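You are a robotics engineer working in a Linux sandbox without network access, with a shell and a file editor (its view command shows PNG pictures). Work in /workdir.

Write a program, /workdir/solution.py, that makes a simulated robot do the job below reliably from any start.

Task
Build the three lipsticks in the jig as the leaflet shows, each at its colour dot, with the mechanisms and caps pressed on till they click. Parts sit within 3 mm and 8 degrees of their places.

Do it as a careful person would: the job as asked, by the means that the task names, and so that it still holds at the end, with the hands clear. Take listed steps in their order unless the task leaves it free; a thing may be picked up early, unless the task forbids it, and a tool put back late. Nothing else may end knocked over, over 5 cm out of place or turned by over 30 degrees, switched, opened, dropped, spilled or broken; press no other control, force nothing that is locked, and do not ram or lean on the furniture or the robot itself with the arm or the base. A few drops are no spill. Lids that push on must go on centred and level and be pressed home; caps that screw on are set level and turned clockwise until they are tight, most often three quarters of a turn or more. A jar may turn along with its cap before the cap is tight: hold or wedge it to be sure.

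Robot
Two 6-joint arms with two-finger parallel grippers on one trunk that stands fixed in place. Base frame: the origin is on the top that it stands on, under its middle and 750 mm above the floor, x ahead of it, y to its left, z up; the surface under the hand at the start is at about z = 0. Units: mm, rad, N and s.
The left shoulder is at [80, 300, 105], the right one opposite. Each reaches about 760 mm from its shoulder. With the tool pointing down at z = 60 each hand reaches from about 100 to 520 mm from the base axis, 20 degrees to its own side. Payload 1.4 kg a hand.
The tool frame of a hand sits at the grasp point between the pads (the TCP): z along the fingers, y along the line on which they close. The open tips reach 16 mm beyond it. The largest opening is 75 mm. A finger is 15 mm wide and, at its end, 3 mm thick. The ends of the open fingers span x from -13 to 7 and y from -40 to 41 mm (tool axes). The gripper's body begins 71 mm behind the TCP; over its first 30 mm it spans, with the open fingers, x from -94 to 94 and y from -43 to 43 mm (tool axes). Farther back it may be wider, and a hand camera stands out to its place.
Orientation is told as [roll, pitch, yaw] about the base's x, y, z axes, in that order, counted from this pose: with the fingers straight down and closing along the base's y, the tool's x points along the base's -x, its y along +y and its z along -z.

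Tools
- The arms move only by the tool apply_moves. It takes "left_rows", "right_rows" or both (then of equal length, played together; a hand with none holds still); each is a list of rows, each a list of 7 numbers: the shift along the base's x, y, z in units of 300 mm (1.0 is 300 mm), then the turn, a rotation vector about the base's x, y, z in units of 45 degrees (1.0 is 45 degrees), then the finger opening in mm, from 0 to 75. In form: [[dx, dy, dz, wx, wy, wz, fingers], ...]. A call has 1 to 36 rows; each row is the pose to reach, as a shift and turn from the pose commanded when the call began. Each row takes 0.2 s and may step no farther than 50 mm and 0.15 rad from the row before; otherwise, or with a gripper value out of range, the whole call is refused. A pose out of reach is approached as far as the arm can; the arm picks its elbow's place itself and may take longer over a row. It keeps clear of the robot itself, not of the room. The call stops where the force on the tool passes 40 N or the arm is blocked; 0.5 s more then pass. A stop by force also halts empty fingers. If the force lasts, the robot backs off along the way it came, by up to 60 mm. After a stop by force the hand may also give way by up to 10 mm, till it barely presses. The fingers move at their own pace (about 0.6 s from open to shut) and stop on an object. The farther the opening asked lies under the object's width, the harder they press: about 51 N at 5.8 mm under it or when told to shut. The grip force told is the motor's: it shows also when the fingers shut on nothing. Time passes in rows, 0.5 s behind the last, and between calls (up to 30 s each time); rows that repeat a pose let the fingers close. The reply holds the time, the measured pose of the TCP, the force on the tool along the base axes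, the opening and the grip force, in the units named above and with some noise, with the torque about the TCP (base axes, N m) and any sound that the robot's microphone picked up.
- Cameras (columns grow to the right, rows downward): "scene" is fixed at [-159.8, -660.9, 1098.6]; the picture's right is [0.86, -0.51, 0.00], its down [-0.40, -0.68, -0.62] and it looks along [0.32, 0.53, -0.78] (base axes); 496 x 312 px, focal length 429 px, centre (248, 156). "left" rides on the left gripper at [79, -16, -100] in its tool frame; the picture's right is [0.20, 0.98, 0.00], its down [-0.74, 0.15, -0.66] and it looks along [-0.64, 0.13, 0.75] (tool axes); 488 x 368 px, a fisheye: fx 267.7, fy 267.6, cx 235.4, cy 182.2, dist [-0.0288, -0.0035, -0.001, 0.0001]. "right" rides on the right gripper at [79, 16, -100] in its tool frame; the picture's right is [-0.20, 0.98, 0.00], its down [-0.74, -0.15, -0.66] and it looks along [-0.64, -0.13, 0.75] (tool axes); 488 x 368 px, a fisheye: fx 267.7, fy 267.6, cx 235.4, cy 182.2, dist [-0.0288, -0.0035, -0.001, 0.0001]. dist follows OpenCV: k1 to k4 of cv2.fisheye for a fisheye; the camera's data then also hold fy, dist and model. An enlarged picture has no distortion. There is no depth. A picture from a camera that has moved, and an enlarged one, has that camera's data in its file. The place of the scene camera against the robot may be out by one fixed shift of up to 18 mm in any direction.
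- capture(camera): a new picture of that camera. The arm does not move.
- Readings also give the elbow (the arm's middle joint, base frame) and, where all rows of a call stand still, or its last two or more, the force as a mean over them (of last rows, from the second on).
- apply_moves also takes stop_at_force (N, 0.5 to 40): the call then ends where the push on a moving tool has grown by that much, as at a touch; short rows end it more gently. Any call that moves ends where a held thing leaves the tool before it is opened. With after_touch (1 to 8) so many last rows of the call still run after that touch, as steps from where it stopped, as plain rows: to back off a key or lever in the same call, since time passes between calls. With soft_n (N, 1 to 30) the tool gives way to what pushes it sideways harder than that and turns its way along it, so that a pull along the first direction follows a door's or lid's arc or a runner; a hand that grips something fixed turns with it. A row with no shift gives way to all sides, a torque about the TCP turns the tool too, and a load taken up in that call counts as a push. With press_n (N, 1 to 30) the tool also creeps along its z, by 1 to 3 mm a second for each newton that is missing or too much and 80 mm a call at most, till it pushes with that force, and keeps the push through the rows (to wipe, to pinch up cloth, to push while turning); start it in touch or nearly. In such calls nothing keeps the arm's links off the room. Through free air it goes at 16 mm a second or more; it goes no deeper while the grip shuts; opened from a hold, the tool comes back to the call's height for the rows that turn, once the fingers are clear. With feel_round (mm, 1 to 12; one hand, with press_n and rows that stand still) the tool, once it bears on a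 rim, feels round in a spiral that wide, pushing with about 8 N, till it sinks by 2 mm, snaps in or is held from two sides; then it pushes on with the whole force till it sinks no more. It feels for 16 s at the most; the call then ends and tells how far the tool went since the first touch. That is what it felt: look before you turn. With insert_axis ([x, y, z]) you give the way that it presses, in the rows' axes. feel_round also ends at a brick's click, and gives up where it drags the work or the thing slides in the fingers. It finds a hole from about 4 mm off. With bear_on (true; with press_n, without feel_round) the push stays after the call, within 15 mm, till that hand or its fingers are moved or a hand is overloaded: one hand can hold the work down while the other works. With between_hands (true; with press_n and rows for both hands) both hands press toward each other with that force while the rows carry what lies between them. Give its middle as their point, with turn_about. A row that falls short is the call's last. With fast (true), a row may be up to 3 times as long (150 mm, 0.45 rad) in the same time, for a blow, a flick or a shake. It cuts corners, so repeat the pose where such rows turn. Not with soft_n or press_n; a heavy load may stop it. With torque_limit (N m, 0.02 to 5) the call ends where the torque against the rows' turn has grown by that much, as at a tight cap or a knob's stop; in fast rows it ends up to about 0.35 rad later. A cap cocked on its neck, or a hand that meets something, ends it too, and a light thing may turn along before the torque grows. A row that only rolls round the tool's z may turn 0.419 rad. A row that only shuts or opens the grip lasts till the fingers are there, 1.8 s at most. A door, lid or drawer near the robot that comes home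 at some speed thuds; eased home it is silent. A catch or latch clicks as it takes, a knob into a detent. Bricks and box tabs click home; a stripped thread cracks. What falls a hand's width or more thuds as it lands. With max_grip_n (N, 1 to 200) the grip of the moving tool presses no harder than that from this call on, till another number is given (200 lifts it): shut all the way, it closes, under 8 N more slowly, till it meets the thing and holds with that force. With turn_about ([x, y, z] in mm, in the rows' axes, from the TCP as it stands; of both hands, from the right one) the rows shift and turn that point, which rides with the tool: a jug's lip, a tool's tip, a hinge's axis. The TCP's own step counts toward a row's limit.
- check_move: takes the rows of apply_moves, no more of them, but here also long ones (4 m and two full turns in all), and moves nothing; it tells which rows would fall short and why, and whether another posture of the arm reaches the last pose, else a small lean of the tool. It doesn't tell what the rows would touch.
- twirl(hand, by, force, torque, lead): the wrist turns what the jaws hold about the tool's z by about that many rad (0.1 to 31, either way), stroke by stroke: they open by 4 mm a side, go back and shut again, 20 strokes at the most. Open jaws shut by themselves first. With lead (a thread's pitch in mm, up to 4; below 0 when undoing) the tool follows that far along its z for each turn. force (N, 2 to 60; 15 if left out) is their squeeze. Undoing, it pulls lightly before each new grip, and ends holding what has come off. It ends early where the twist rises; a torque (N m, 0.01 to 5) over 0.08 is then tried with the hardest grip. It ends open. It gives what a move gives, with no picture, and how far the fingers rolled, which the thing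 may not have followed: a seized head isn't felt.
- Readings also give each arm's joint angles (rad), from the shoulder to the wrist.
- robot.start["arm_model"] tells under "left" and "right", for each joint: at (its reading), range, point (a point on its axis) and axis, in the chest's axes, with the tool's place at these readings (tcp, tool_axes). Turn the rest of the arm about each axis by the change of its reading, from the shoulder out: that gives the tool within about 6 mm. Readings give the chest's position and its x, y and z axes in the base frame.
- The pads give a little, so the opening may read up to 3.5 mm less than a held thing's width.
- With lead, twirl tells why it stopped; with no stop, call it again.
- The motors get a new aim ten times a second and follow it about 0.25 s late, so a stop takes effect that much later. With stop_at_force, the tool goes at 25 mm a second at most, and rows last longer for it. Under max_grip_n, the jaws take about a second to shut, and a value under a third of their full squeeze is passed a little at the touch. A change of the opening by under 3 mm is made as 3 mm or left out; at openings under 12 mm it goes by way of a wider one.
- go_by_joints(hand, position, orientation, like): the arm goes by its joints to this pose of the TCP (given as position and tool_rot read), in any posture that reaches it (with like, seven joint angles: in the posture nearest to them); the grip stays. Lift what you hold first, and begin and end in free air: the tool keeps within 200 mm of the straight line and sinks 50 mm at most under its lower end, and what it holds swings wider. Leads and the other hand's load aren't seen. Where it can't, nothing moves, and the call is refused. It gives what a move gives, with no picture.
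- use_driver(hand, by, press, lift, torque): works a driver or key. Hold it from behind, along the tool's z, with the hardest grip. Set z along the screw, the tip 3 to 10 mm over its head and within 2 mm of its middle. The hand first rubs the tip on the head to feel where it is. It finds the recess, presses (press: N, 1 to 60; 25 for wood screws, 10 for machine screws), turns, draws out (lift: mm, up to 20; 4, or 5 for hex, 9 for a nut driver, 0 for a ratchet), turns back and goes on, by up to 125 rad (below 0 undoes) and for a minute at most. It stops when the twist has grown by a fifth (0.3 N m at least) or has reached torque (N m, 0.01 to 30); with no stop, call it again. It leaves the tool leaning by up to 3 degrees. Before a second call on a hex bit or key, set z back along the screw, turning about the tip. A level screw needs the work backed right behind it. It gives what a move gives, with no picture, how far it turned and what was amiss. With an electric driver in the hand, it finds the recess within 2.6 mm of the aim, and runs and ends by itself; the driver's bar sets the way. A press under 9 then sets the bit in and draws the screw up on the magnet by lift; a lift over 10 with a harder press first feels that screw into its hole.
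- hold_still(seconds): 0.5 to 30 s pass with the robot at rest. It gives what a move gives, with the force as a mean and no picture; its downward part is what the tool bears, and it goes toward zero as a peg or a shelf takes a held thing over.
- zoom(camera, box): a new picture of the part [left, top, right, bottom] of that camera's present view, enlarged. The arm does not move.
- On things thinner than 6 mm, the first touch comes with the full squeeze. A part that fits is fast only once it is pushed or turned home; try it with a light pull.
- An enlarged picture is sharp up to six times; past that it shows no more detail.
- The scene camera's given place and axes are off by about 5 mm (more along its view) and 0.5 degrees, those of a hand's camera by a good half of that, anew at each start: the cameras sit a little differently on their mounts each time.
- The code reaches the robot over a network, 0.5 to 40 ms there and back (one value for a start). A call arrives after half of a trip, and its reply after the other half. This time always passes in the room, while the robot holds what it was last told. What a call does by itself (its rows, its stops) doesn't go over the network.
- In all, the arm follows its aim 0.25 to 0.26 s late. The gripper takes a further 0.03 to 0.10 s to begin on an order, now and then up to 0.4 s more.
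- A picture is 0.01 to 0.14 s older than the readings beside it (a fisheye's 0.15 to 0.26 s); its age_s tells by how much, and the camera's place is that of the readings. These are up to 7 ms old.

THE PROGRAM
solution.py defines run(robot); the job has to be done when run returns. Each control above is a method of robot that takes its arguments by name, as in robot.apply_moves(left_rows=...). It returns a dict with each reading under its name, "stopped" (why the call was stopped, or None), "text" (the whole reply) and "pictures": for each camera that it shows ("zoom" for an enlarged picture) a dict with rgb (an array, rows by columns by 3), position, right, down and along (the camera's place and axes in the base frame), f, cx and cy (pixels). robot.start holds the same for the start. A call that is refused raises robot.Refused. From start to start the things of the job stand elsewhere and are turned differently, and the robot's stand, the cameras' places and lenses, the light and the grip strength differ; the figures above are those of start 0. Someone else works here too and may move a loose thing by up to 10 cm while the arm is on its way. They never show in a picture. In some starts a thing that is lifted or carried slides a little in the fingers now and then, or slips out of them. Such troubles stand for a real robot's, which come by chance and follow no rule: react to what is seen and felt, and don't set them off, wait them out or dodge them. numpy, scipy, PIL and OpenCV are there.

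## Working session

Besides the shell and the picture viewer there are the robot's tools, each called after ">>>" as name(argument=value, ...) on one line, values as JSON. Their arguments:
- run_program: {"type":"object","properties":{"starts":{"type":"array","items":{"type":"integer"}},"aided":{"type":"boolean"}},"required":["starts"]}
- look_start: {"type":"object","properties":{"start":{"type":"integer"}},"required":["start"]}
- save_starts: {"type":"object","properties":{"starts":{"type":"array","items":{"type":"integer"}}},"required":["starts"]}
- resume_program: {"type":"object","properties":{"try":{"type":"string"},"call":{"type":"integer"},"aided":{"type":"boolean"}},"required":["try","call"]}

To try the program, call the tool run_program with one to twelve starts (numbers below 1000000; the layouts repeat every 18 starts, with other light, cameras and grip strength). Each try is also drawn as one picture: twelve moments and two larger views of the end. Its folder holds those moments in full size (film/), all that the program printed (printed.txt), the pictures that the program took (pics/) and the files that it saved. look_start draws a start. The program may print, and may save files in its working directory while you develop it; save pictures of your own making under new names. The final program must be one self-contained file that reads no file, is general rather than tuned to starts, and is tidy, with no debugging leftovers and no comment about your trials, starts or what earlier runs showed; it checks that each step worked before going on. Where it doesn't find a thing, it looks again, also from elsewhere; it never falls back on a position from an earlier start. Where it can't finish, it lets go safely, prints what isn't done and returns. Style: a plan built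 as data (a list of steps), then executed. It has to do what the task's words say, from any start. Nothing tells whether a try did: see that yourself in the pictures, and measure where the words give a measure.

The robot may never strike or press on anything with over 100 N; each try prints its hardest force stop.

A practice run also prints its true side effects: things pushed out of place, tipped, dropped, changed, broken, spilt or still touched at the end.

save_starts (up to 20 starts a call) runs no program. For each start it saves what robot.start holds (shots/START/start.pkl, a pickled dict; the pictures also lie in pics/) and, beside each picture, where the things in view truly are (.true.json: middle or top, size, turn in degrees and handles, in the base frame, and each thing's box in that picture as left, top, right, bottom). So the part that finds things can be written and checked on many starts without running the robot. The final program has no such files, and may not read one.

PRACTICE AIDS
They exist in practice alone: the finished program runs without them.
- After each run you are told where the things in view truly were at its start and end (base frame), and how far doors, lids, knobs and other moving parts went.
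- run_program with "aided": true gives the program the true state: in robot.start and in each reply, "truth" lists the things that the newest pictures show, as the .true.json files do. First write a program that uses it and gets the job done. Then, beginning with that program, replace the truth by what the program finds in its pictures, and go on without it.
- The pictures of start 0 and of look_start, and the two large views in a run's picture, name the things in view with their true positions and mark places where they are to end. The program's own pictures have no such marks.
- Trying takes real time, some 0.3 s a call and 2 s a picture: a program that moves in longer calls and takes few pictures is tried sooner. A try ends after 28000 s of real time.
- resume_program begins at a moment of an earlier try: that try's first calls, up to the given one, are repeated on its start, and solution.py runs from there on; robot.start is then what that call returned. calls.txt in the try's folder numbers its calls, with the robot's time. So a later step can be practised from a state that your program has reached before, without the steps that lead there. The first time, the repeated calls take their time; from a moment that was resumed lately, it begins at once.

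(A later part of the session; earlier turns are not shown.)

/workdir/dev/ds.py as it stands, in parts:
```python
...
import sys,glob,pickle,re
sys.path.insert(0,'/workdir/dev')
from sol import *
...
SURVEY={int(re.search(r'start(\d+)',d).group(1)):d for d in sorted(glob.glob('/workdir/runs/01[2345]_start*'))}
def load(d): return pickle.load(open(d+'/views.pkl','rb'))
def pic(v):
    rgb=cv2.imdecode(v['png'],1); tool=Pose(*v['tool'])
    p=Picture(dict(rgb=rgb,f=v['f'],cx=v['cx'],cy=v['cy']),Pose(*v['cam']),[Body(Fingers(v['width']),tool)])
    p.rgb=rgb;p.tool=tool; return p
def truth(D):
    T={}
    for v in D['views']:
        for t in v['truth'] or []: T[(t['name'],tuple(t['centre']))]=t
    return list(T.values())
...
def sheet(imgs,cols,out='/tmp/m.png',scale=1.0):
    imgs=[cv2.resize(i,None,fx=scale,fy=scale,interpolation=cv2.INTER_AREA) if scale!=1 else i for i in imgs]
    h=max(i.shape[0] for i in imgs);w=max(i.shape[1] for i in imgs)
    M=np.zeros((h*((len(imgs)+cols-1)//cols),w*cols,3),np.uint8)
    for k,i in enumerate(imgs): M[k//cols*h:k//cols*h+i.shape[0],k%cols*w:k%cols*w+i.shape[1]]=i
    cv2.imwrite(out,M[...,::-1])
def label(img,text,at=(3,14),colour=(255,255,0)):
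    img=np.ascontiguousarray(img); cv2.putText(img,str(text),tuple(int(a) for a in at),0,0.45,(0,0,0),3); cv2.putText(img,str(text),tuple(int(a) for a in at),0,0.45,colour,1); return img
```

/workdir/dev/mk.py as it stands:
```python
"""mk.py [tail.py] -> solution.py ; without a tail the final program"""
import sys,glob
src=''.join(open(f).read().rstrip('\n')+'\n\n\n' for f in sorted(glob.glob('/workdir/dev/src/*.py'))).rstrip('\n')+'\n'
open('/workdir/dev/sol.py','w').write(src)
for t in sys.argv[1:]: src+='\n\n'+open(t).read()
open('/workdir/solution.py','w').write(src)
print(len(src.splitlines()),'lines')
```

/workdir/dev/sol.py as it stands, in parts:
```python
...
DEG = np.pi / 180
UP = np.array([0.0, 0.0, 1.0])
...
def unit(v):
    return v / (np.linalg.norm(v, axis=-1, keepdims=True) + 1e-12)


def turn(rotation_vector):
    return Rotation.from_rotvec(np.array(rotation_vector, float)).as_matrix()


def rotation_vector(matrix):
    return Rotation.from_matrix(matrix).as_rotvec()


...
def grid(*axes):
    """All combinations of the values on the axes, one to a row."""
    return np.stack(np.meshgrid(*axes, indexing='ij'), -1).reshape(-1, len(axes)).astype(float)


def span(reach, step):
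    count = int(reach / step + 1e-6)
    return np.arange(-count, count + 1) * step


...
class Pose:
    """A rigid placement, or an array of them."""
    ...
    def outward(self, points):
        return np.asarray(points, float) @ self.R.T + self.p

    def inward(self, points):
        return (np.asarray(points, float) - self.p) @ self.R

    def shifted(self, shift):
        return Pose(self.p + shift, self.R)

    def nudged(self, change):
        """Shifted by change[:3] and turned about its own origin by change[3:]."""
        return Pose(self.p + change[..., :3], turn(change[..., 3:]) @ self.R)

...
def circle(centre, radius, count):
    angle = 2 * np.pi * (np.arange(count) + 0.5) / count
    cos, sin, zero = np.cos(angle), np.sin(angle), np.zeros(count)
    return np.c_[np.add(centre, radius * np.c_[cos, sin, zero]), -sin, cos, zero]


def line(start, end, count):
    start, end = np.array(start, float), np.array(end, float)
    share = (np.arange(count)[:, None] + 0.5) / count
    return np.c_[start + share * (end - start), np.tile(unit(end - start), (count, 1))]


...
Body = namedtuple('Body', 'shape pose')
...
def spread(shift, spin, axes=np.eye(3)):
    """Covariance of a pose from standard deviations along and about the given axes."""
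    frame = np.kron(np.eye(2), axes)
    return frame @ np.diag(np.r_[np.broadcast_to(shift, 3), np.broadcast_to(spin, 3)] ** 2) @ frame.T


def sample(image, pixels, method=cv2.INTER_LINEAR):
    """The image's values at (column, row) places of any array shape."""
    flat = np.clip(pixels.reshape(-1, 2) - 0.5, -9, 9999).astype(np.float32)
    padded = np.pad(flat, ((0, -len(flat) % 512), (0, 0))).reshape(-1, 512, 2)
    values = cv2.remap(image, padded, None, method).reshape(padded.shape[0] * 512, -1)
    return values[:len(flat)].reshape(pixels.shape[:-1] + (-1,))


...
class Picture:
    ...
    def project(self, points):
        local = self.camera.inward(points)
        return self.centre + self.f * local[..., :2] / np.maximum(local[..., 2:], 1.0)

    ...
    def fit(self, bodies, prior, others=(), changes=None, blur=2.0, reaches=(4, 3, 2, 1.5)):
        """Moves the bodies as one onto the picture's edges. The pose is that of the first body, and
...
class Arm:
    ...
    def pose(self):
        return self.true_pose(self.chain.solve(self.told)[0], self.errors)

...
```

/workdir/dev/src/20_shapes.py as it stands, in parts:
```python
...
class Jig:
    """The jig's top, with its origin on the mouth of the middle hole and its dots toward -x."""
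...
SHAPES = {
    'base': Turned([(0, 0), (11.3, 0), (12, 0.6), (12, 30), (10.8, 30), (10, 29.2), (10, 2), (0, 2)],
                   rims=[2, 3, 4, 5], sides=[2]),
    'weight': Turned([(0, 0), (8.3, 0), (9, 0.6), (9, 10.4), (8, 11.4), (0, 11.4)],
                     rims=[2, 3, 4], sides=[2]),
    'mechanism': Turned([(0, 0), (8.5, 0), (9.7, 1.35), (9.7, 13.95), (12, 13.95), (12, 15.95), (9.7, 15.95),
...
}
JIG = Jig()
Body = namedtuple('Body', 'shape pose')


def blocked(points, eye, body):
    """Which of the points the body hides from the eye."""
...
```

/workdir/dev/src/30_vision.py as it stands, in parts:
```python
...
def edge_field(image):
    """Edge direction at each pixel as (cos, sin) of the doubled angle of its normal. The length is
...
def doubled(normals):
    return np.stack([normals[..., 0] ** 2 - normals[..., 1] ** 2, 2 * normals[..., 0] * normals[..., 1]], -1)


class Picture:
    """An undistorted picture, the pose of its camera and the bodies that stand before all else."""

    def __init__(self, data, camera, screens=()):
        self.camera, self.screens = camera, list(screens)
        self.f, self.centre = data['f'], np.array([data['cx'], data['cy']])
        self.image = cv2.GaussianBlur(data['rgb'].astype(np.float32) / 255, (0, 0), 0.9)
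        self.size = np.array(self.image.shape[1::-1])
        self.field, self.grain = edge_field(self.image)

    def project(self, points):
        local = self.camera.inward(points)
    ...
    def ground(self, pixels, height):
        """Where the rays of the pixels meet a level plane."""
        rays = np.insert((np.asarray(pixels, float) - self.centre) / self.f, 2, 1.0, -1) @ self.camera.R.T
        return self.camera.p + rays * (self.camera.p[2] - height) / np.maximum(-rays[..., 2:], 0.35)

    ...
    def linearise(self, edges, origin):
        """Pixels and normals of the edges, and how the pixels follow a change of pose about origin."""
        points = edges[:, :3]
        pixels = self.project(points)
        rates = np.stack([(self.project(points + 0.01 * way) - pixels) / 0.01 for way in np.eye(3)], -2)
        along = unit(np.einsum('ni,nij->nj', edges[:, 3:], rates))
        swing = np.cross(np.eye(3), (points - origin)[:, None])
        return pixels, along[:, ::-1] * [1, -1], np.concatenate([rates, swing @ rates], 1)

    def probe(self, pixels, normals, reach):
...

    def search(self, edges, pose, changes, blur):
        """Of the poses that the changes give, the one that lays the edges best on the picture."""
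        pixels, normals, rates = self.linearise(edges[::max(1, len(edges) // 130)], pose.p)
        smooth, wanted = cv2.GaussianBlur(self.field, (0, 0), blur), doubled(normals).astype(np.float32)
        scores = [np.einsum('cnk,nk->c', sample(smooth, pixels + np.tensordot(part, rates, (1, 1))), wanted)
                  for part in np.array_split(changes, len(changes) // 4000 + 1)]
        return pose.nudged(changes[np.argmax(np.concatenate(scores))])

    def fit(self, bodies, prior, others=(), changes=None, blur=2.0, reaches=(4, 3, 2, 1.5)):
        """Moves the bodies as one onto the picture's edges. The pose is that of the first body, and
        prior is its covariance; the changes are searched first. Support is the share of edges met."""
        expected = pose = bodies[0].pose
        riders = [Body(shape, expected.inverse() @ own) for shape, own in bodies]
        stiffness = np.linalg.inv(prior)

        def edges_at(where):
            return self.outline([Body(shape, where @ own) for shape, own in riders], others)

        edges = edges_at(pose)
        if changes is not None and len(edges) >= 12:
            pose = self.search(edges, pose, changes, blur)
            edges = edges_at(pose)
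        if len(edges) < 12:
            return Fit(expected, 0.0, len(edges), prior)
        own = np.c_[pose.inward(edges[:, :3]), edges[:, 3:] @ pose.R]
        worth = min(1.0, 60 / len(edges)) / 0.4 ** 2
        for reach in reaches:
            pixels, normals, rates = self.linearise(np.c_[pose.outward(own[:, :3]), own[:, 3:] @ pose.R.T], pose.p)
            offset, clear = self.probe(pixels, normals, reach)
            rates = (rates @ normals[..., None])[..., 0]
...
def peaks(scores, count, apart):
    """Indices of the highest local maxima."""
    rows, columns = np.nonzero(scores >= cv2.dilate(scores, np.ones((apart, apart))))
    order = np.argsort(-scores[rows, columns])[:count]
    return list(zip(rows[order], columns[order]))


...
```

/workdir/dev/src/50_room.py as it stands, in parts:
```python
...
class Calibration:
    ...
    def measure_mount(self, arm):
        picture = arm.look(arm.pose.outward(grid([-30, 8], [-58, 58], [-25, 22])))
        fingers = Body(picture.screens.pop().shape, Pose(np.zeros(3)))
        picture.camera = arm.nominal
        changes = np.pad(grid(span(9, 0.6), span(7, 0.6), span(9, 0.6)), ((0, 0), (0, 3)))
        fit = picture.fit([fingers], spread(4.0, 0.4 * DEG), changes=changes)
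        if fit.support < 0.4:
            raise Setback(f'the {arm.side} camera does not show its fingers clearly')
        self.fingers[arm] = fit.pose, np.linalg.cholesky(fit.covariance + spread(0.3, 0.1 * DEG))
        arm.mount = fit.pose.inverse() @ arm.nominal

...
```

View /tmp/m.png

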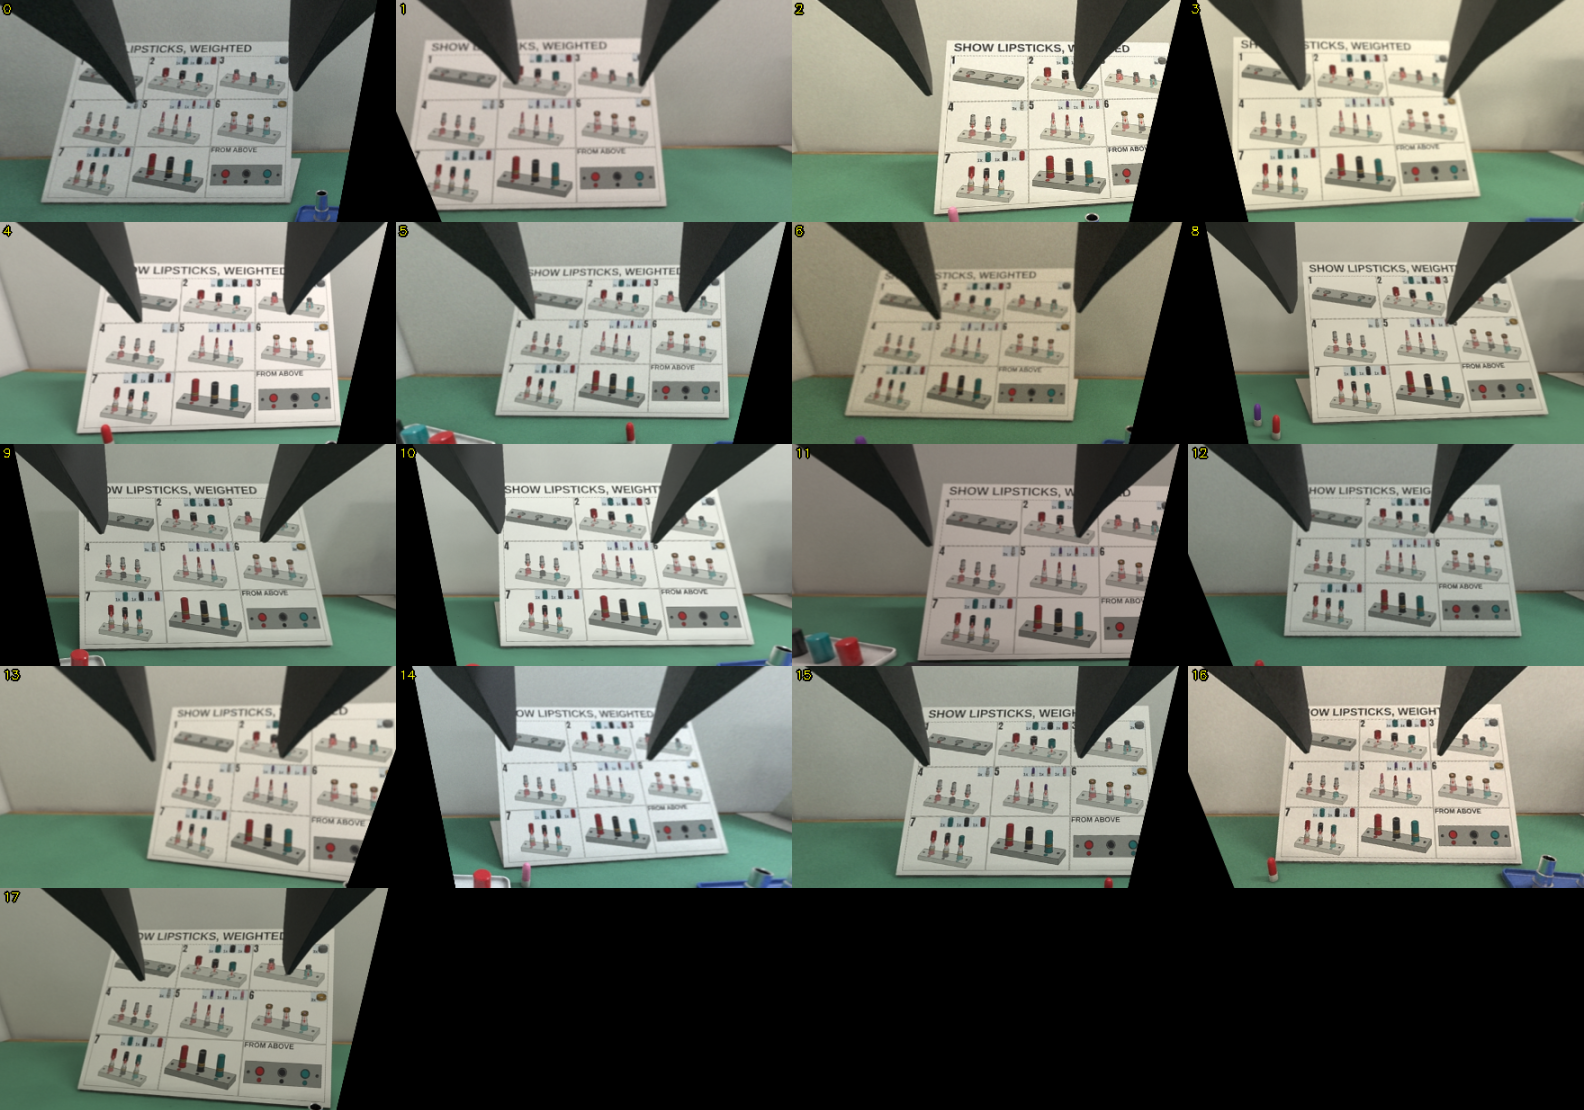

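```bash
cd /workdir/dev && cat > /tmp/lf.py <<'EOF'
import sys; sys.path.insert(0,'/workdir/dev')
from ds import *
class Sheet:
    def __init__(s,w,h): s.w,s.h=w,h; s.middle=np.zeros(3); s.reach=300
    def outline(s,eye=None):
        c=np.array([[0,-s.w/2,0],[0,s.w/2,0],[0,s.w/2,s.h],[0,-s.w/2,s.h]])
        return np.vstack([line(a,b,50) for a,b in zip(c,np.roll(c,-1,0))])
ims=[];ims2=[]
for s in sorted(SURVEY):
    D=load(SURVEY[s]); J=Pose(*D['jig'])
    V=[v for v in D['views'] if v['tag']=='leaflet']
    if not V: continue
    p=pic(V[0]); best=None
    for w,h in [(420,297),(420,310),(400,300),(430,305),(410,310)]:
      for y0 in (-70,0,70):
        ch=np.zeros((0,6)); g=grid(span(36,4),span(40,4),span(8,2)*DEG,span(6,3)*DEG); ch=np.c_[g[:,:2],0*g[:,0],0*g[:,0],g[:,3],g[:,2]]
        f=p.fit([Body(Sheet(w,h),Pose([J.p[0]+205,J.p[1]+y0,0],turn([0,30*DEG,0])))],spread([20,20,3],np.array([.5,4,4])*DEG),changes=ch,blur=3,reaches=(8,6,4,3,2,1.5))
        if best is None or f.support>best[0].support: best=f,w,h
    f,w,h=best
    print(s,w,h,'%.2f'%f.support,f.pose.p-J.p*[1,1,0],np.degrees(rotation_vector(f.pose.R)))
    y,z=np.meshgrid(np.arange(70,-70,-0.55),np.arange(185,85,-0.55))
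    P=f.pose.outward(np.dstack([0*y,y,z])); q=pic(V[1])
    im=sample(q.rgb,q.project(P),cv2.INTER_CUBIC); im0=sample(p.rgb,p.project(P),cv2.INTER_CUBIC)
    im=np.where(im.sum(-1,keepdims=True)==0,im0,im)
    ims.append(label(im,s))
sheet(ims,6)
EOF
python3 /tmp/lf.py
```

```text
0 430 305 0.94 [214.27  63.33  -1.88] [-0.28 30.12 -1.13]
1 430 305 0.92 [193.93  99.09   0.81] [-0.89 29.34  0.  ]
2 420 297 0.81 [226.95 -99.59 -11.37] [ 0.94 22.61 -1.34]
3 430 305 0.94 [207.14  38.06   1.09] [-1.13 29.09  6.52]
4 430 305 0.94 [199.53 -23.91  -1.42] [-0.91 30.24  2.49]
5 430 305 0.96 [241.56 -14.29  -3.51] [-0.1  29.66 -2.44]
6 430 305 0.90 [241.74  77.78  -7.03] [ 0.26 30.96 -3.45]
8 430 305 0.98 [225.02 -92.4    3.09] [-0.91 29.95  3.74]
9 430 305 0.97 [206.04 -17.21   1.9 ] [-0.24 29.58  2.12]
10 430 305 0.98 [208.55 -58.6    3.97] [-0.1  29.68  1.03]
11 430 305 0.84 [ 177.96 -111.99   -3.55] [ 0.52 29.26  0.49]
12 430 305 0.95 [238.74 -33.79   2.44] [ 0.28 29.55  0.74]
13 420 310 0.89 [ 202.16 -105.54   -0.32] [  2.45  30.14 -10.54]
14 430 305 0.96 [232.21 -62.95   2.11] [-1.43 30.24  6.28]
15 420 297 0.92 [187.93 -64.54   2.8 ] [-0.24 28.65 -0.62]
16 430 305 0.95 [224.73 -20.85   2.74] [ 0.22 29.42 -1.06]
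17 420 310 0.88 [193.76   2.34  -2.72] [ 2.21 30.62 -5.68]
```

View /tmp/m.png

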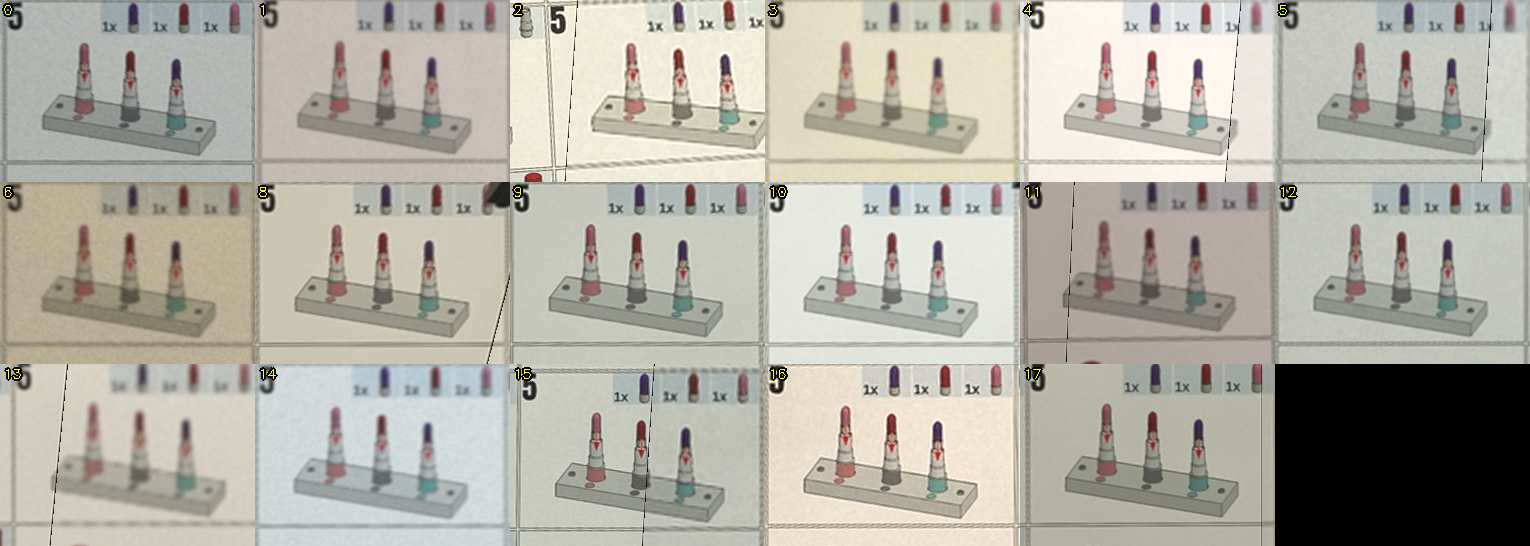

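```bash
cd /workdir
python3 - <<'EOF'
p='/workdir/dev/src/30_vision.py'
s=open(p).read()
a=s.index('    def search(self, edges, pose, changes, blur):'); b=s.index('    def fit(self, bodies')
s=s[:a]+'''    def scores(self, edges, origin, changes, blur):
        """How well the edges lie on the picture after each of the changes of pose about origin."""
        edges = edges[::max(1, len(edges) // 70)]
        wanted = doubled(self.linearise(edges, origin)[1]).astype(np.float32) / len(edges)
        local = self.camera.inward(edges[:, :3]).astype(np.float32)
        moves = (displacements(edges[:, :3], origin) @ self.camera.R).astype(np.float32)
        if blur not in self.smooth:
            self.smooth[blur] = cv2.GaussianBlur(self.field, (0, 0), blur)
        scores = []
        for some in np.array_split(changes.astype(np.float32), len(changes) // 3000 + 1):
            points = local + np.tensordot(some, moves, (1, 1))
            pixels = self.centre.astype(np.float32) + points[..., :2] * (self.f / points[..., 2:])
            scores.append(np.tensordot(sample(self.smooth[blur], pixels), wanted))
        return np.concatenate(scores)

'''+s[b:]
s=s.replace('''            pose = self.search(edges, pose, changes, blur)
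''','''            pose = pose.nudged(changes[np.argmax(self.scores(edges, pose.p, changes, blur))])
''')
s=s.replace('''        swing = np.cross(np.eye(3), (points - origin)[:, None])
        return pixels, along[:, ::-1] * [1, -1], np.concatenate([rates, swing @ rates], 1)
''','''        return pixels, along[:, ::-1] * [1, -1], displacements(points, origin) @ rates
''')
s=s.replace('''        self.field, self.grain = edge_field(self.image)
''','''        self.field, self.grain = edge_field(self.image)
        self.smooth = {}
''')
s=s.replace('''class Picture:
''','''def displacements(points, origin):
    """How each point moves with each of the six small changes of a pose about origin."""
    swing = np.cross(np.eye(3), (points - origin)[:, None])
    return np.concatenate([np.broadcast_to(np.eye(3), swing.shape), swing], 1)


def shifts(x, y, z=(0.0,)):
    return np.pad(grid(x, y, z), ((0, 0), (0, 3)))


class Picture:
''')
s=s.rstrip('\n')+'''


def standing_candidates(picture, kind, others=()):
    """Fits of an upright part at the likeliest places of a whole picture."""
    shape, tile, step = SHAPES[kind], 60.0, 2.0
    floor = 0.0 if kind == 'bullet' else TRAY_FLOOR
    seen = picture.ground(grid(*np.linspace(10, picture.size - 10, 12).T), floor + shape.height / 2)
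    seen = seen[np.linalg.norm(seen - picture.camera.p, axis=-1) < 520]
    offsets = span(tile / 2 + step, step)
    changes, guesses = shifts(offsets, offsets), []
    for x, y in np.unique(np.round(seen[:, :2] / tile), axis=0) * tile:
        pose = Pose([x, y, floor])
        own = shape.outline(pose.inward(picture.camera.p))
        edges = own[~blocked(own[:, :3], pose.inward(picture.camera.p), Body(shape, Pose(np.zeros(3))))]
        scores = picture.scores(edges + [*pose.p, 0, 0, 0], pose.p, changes, 1.8).reshape(len(offsets), -1)
        guesses += [(scores[i, j], pose.shifted([offsets[i], offsets[j], 0])) for i, j in peaks(scores, 2, 9)
                    if 0 < min(i, j) and max(i, j) < len(offsets) - 1]
    guesses.sort(key=lambda guess: -guess[0])
    prior = spread([3.0, 3.0, 2.0], [1 * DEG, 1 * DEG, 0.1 * DEG])
    return [(score, picture.fit([Body(shape, pose)], prior, others)) for score, pose in guesses[:7] if score > 0.05]
'''
open(p,'w').write(s)
p='/workdir/dev/src/20_shapes.py'
s=open(p).read()
s=s.replace("JIG = Jig()\n","JIG = Jig()\nTRAY_FLOOR = 4.0\n")
open(p,'w').write(s)
p='/workdir/dev/src/50_room.py'
s=open(p).read()
s=s.replace("changes = np.pad(grid(span(9, 0.6), span(7, 0.6), span(9, 0.6)), ((0, 0), (0, 3)))","changes = shifts(span(9, 0.6), span(7, 0.6), span(9, 0.6))")
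open(p,'w').write(s)
EOF
python3 dev/mk.py; cat > dev/det0.py <<'EOF'
from ds import *
import time,multiprocessing as mp
KINDS=list(SHAPES)
def kind_of(n):
    return next((k for k in KINDS if n.endswith(k)),None)
def job(s):
    cv2.setNumThreads(1)
    D=load(SURVEY[s]); out=[]
    for i,v in enumerate(D['views']):
        if v['tag']!='survey': continue
        p=pic(v)
        for k in KINDS:
            for sc,f in standing_candidates(p,k): out.append((s,i,k,sc,f.support,f.count,f.pose.p,f.pose.R))
    return out
if __name__=='__main__':
    t=time.time()
    with mp.Pool(2) as P: R=sum(P.map(job,[int(a) for a in sys.argv[1:]] or sorted(SURVEY)),[])
    pickle.dump(R,open('/tmp/det0.pkl','wb')); print(time.time()-t,len(R))
EOF
cd dev && OMP_NUM_THREADS=1 OPENBLAS_NUM_THREADS=1 python3 det0.py
```

```text
824 lines
185.72520518302917 11337
```

```bash
cd /workdir/dev && cat > det1.py <<'EOF'
from det0 import *
R=pickle.load(open('/tmp/det0.pkl','rb'))
def all_truth(s):
    T=[(t['name'],np.array(t['centre'][:2])) for t in truth(load(SURVEY[s])) if kind_of(t['name']) and any(w in t['name'] for w in('lipstick','steel weight','dummy','gold collar','silver'))]
    # complete the tray grids
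    def P(n): return [p for m,p in T if m==n]
    if not P('teal lipstick cap'): T.append(('teal lipstick cap',(P('red lipstick cap')[0]+P('black lipstick cap')[0])/2))
    M=P('silver mechanism');W=P('steel weight')
    if len(M)==2:
        W=sorted(W,key=lambda p:-p[1]);M=sorted(M,key=lambda p:-p[1]);T.append(('silver mechanism',M[0]+W[2]-W[0]))
    return T
LAB=[];TF={}
for s in sorted(SURVEY):
    T=all_truth(s); C=[r for r in R if r[0]==s]
    A=np.eye(2);b=np.zeros(2)
    for gate in (25,10,6):
        pr=[(r[6][:2],p) for r in C if r[4]>0.6 and r[5]>40 for n,p in T if kind_of(n)==r[2] and np.linalg.norm(A@p+b-r[6][:2])<gate]
        X=np.array([p for _,p in pr]);Y=np.array([q for q,_ in pr]);H=(X-X.mean(0)).T@(Y-Y.mean(0));a=np.arctan2(H[0,1]-H[1,0],H[0,0]+H[1,1]);A=turn(UP*a)[:2,:2];b=Y.mean(0)-A@X.mean(0)
    e=np.linalg.norm(X@A.T+b-Y,axis=1);TF[s]=(A,b,T)
    best=[]
    for n,p in T:
        m=[r[4] for r in C if kind_of(n)==r[2] and np.linalg.norm(A@p+b-r[6][:2])<7 and r[5]>30]
        best.append((max(m,default=0),n,p))
    best.sort(key=lambda x:x[0])
    print(s,len(T),'rot %.1f'%np.degrees(a),'shift@jig',(A@[280,0]+b-[280,0]).round(0),'err rms %.1f max %.1f'%(np.sqrt((e**2).mean()),e.max()),'weakest',[('%.2f'%x[0],x[1].split()[0][:4]+' '+x[1].split()[-1][:4]) for x in best[:3]])
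    for r in C:
        m=[n for n,p in T if kind_of(n)==r[2] and np.linalg.norm(A@p+b-r[6][:2])<7]
        LAB.append(r+(m[0] if m else None,))
pickle.dump((LAB,TF),open('/tmp/det1.pkl','wb'))
for k in KINDS:
    t=np.array([r[4] for r in LAB if r[2]==k and r[8]]);f=np.array([r[4] for r in LAB if r[2]==k and not r[8] and r[5]>30])
    print(k,len(t),'true pct',np.percentile(t,[2,10,50,90]),'false top',np.sort(f)[::-1][[0,5,20,50,100]])
EOF
python3 det1.py
```

```text
0 18 rot 2.6 shift@jig [-3. 12.] err rms 3.6 max 5.5 weakest [('0.00', 'purp bull'), ('0.56', 'blac base'), ('0.62', 'gold coll')]
1 18 rot 0.3 shift@jig [-6.  2.] err rms 4.1 max 6.1 weakest [('0.53', 'stee weig'), ('0.54', 'blac base'), ('0.60', 'blac cap')]
2 18 rot 0.3 shift@jig [5. 2.] err rms 3.0 max 5.9 weakest [('0.67', 'blac base'), ('0.69', 'teal cap'), ('0.72', 'red base')]
3 18 rot 0.3 shift@jig [-0.  1.] err rms 3.7 max 5.8 weakest [('0.60', 'stee weig'), ('0.62', 'blac base'), ('0.62', 'teal base')]
4 18 rot -2.8 shift@jig [ 12. -11.] err rms 3.1 max 6.1 weakest [('0.62', 'stee weig'), ('0.70', 'blac base'), ('0.70', 'gold coll')]
5 18 rot -1.4 shift@jig [ 4. -6.] err rms 3.8 max 5.8 weakest [('0.00', 'purp bull'), ('0.57', 'blac cap'), ('0.58', 'teal cap')]
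6 18 rot -2.0 shift@jig [-8. -9.] err rms 2.5 max 5.7 weakest [('0.57', 'stee weig'), ('0.59', 'stee weig'), ('0.60', 'silv mech')]
7 18 rot -0.4 shift@jig [ 5. -0.] err rms 2.9 max 6.2 weakest [('0.00', 'purp bull'), ('0.66', 'blac base'), ('0.66', 'silv mech')]
8 18 rot -0.6 shift@jig [-3. -5.] err rms 3.9 max 6.4 weakest [('0.00', 'silv mech'), ('0.30', 'gold coll'), ('0.55', 'blac base')]
9 18 rot 0.1 shift@jig [16. -0.] err rms 3.5 max 6.4 weakest [('0.42', 'purp bull'), ('0.54', 'stee weig'), ('0.60', 'blac base')]
10 18 rot -0.1 shift@jig [-2.  1.] err rms 3.7 max 5.6 weakest [('0.61', 'stee weig'), ('0.64', 'blac base'), ('0.66', 'gold coll')]
11 18 rot 1.3 shift@jig [1. 7.] err rms 3.7 max 5.2 weakest [('0.00', 'stee weig'), ('0.45', 'gold coll'), ('0.64', 'stee weig')]
12 18 rot 1.3 shift@jig [-1.  2.] err rms 3.3 max 7.5 weakest [('0.00', 'red bull'), ('0.00', 'blac cap'), ('0.00', 'teal cap')]
13 18 rot -2.6 shift@jig [-5. -8.] err rms 3.0 max 5.9 weakest [('0.60', 'blac base'), ('0.64', 'blac cap'), ('0.64', 'stee weig')]
14 18 rot 1.2 shift@jig [5. 4.] err rms 4.2 max 6.6 weakest [('0.00', 'purp bull'), ('0.41', 'red bull'), ('0.52', 'blac base')]
15 18 rot 0.8 shift@jig [10.  3.] err rms 2.6 max 5.3 weakest [('0.61', 'blac cap'), ('0.65', 'stee weig'), ('0.67', 'blac base')]
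16 18 rot -0.8 shift@jig [ 5. -2.] err rms 3.4 max 6.4 weakest [('0.63', 'gold coll'), ('0.67', 'blac base'), ('0.71', 'pink bull')]
17 18 rot -0.6 shift@jig [ 8. -3.] err rms 3.8 max 6.0 weakest [('0.00', 'red base'), ('0.66', 'blac cap'), ('0.66', 'teal cap')]
base 97 true pct [0.32 0.54 0.67 0.73] false top [0.78 0.73 0.67 0.59 0.55]
weight 133 true pct [0.32 0.53 0.7  0.79] false top [0.9  0.8  0.73 0.6  0.55]
mechanism 149 true pct [0.5  0.58 0.72 0.79] false top [0.76 0.72 0.51 0.42 0.38]
bullet 138 true pct [0.42 0.63 0.73 0.81] false top [0.94 0.8  0.69 0.57 0.48]
collar 151 true pct [0.37 0.49 0.7  0.78] false top [0.87 0.74 0.65 0.53 0.49]
cap 131 true pct [0.56 0.61 0.69 0.78] false top [0.97 0.8  0.72 0.66 0.62]
```

```bash
cd /workdir/dev && cat > det2.py <<'EOF'
from det0 import *
LAB,TF=pickle.load(open('/tmp/det1.pkl','rb'))
rows=[]
for s in sorted(SURVEY):
    D=load(SURVEY[s]);A,b,T=TF[s]
    for r in LAB:
        if r[0]!=s or r[4]<0.6 or r[5]<40: continue
        for n,p in T:
            if kind_of(n)==r[2] and np.linalg.norm(A@p+b-r[6][:2])<16:
                v=D['views'][r[1]];cam=v['cam'][0];e=r[6][:2]-(A@p+b);foot=np.array([60,300 if v['side']=='left' else -300])
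                u=unit(r[6][:2]-foot);w=r[6][:2]-cam[:2]
                rows.append([s,v['side']=='left',np.linalg.norm(r[6][:2]-foot),e@u,u[0]*e[1]-u[1]*e[0],np.linalg.norm(w)/(cam[2]-20),e@unit(w),r[6][2]-(0 if r[2]=='bullet' else 4),KINDS.index(r[2]),np.degrees(np.arctan2(u[1],u[0])),*e,*p])
X=np.array(rows)
for lo,hi in [(100,220),(220,280),(280,340),(340,400),(400,460),(460,600)]:
    k=(X[:,2]>lo)&(X[:,2]<=hi);print('r',lo,k.sum(),'radial',X[k,3].mean().round(1),X[k,3].std().round(1),'tang',X[k,4].mean().round(1),X[k,4].std().round(1),'dz',X[k,7].mean().round(1),X[k,7].std().round(1))
for lo,hi in [(0,.3),(.3,.5),(.5,.7),(.7,1),(1,2)]:
    k=(X[:,5]>lo)&(X[:,5]<=hi);print('obl',lo,k.sum(),X[k,6].mean().round(1),X[k,6].std().round(1))
for i,kk in enumerate(KINDS):
    k=X[:,8]==i;print(kk,'dz',X[k,7].mean().round(1),X[k,7].std().round(1))
for s in sorted(SURVEY):
    print(s,*[('L' if l else 'R',X[(X[:,0]==s)&(X[:,1]==l)][:,[10,11,7]].mean(0).round(1),X[(X[:,0]==s)&(X[:,1]==l)][:,[10,11]].std(0).round(1)) for l in (1,0)])
EOF
python3 det2.py
```

```text
r 100 86 radial -0.9 2.9 tang -0.2 3.5 dz -1.8 1.6
r 220 135 radial -0.4 3.1 tang 0.0 3.0 dz -1.2 1.9
r 280 239 radial -0.5 2.6 tang 0.4 3.1 dz -0.8 2.0
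r 340 102 radial 0.3 3.3 tang 0.4 2.4 dz -0.3 2.3
r 400 60 radial 1.9 3.7 tang 0.6 2.6 dz -0.3 2.5
r 460 159 radial 4.6 4.6 tang 1.1 2.2 dz 0.6 1.9
obl 0 82 -0.6 3.2
obl 0.3 184 -0.3 3.2
obl 0.5 133 -0.0 2.8
obl 0.7 198 0.3 3.9
obl 1 219 4.2 4.5
base dz -0.3 2.3
weight dz -1.2 2.0
mechanism dz 0.2 1.6
bullet dz -0.4 2.2
collar dz -0.2 1.7
cap dz -1.4 2.4
0 ('L', array([ 1.4,  0.7, -1.6]), array([3.5, 3.1])) ('R', array([-1.1, -1.4, -1.6]), array([3.9, 4.3]))
1 ('L', array([ 0.7, -0.1,  1.2]), array([1.7, 4.7])) ('R', array([-2.9, -0.8, -0.7]), array([1.2, 6.1]))
2 ('L', array([ 0.6, -0.1, -1.7]), array([1.5, 2.7])) ('R', array([-0.4,  0.2,  0.1]), array([1.8, 2.9]))
3 ('L', array([ 1.6,  1.5, -1.1]), array([3.8, 3.1])) ('R', array([-0.5, -2.1, -1.7]), array([2.7, 1.9]))
4 ('L', array([ 0. ,  0.2, -0.9]), array([1.7, 3. ])) ('R', array([0.8, 0.4, 0.1]), array([2.4, 4. ]))
5 ('L', array([ 1.1,  2.3, -1.3]), array([2.6, 4.6])) ('R', array([-0.3,  0.6, -1.2]), array([3.5, 4.8]))
6 ('L', array([ 0.5,  1.2, -2.2]), array([1.3, 1.7])) ('R', array([ 0.1,  0.8, -0.8]), array([1.8, 4. ]))
7 ('L', array([ 1. , -0.1, -0.9]), array([1.9, 3.5])) ('R', array([-0. , -0.2, -0.3]), array([3.4, 5.1]))
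8 ('L', array([ 0.9, -0.6, -0.9]), array([2.5, 5.5])) ('R', array([-3.2, -2.4,  0.2]), array([3.2, 4.3]))
9 ('L', array([ 1. ,  0.4, -0.5]), array([1.7, 3.2])) ('R', array([-1.3,  0.6, -0.6]), array([3.1, 7. ]))
10 ('L', array([ 1.9, -0.5, -0.9]), array([2.8, 2.8])) ('R', array([-1.6,  1. , -1. ]), array([3.1, 2.7]))
11 ('L', array([-0.4,  2.5, -1.1]), array([2.4, 3.3])) ('R', array([ 0. , -2.5,  0.2]), array([1.3, 5.2]))
12 ('L', array([-0.3,  2.6,  1.7]), array([2.2, 5.1])) ('R', array([-2. , -1.7, -1. ]), array([1.8, 3. ]))
13 ('L', array([ 2. , -1.7, -0.4]), array([2.8, 4.4])) ('R', array([-1. ,  1.8,  0.7]), array([3. , 4.7]))
14 ('L', array([ 0.8, -0.4, -1.8]), array([2., 5.])) ('R', array([-1.1, -2.9, -0.6]), array([4.4, 6.8]))
15 ('L', array([ 0.3,  2. , -1.8]), array([1.4, 1.4])) ('R', array([0.5, 1.2, 0.1]), array([2.2, 4.6]))
16 ('L', array([-0. ,  0.5,  1. ]), array([1.1, 3.5])) ('R', array([-0.4,  0.4, -1. ]), array([2.4, 2.9]))
17 ('L', array([-0.5,  1.7, -1.4]), array([2. , 5.7])) ('R', array([-0.6, -1.2, -0. ]), array([1.7, 4.6]))
```

```bash
cd /workdir/dev && cat > det3.py <<'EOF'
from det0 import *
LAB,TF=pickle.load(open('/tmp/det1.pkl','rb'))
import matplotlib; matplotlib.use('Agg'); import matplotlib.pyplot as plt
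fig,ax=plt.subplots(2,4,figsize=(16,12))
for a,s in zip(ax.ravel(),[0,1,5,8,9,12,14,17]):
    D=load(SURVEY[s]);A,b,T=TF[s]
    for r in LAB:
        if r[0]!=s or r[4]<0.55 or r[5]<40: continue
        for n,p in T:
            if kind_of(n)==r[2] and np.linalg.norm(A@p+b-r[6][:2])<20:
                v=D['views'][r[1]];cam=v['cam'][0];q=A@p+b;e=r[6][:2]-q;c='r' if v['side']=='left' else 'b'
                a.arrow(-q[1],q[0],-e[1]*6,e[0]*6,color=c,head_width=4); a.plot([-q[1],-cam[1]],[q[0],cam[0]],c,lw=.15)
    a.set_title(s);a.set_aspect('equal');a.plot(-D['jig'][0][1],D['jig'][0][0],'ks')
plt.tight_layout();fig.set_size_inches(18,7);plt.savefig('/tmp/m.png',dpi=90)
EOF
python3 det3.py
```

```text
Traceback (most recent call last):
  File "/workdir/dev/det3.py", line 3, in <module>
    import matplotlib; matplotlib.use('Agg'); import matplotlib.pyplot as plt
    ^^^^^^^^^^^^^^^^^
ModuleNotFoundError: No module named 'matplotlib'
```

View /tmp/m.png

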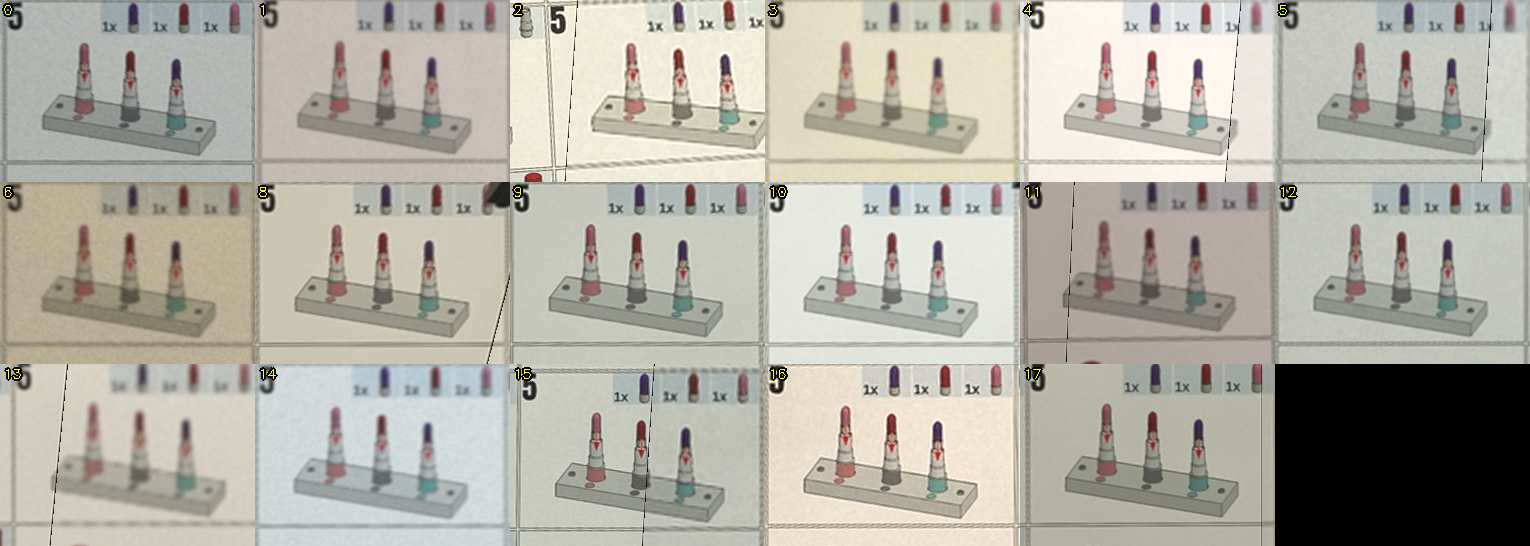

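```bash
cd /workdir/dev && cat > det3.py <<'EOF'
from det0 import *
LAB,TF=pickle.load(open('/tmp/det1.pkl','rb'))
ims=[]
for s in [0,1,5,8,9,14]:
    D=load(SURVEY[s]);A,b,T=TF[s];im=np.full((330,520,3),255,np.uint8);J=D['jig'][0]
    px=lambda p:(int(260-(p[1]-J[1])*.55),int(310-p[0]*.55))
    for r in LAB:
        if r[0]!=s or r[4]<0.55 or r[5]<40: continue
        for n,p in T:
            if kind_of(n)==r[2] and np.linalg.norm(A@p+b-r[6][:2])<20:
                v=D['views'][r[1]];cam=v['cam'][0];q=A@p+b;e=r[6][:2]-q;c=(255,0,0) if v['side']=='left' else (0,0,255)
                cv2.line(im,px(q),px(cam),(255,225,225) if c[0] else (225,225,255)); cv2.line(im,px(q),px(q+7*e),c,1); cv2.circle(im,px(q),2,(0,0,0),-1)
    cv2.circle(im,px(J),6,(0,150,0),-1);ims.append(label(im,s))
sheet(ims,3)
EOF
python3 det3.py
```

```text
(no output)
```

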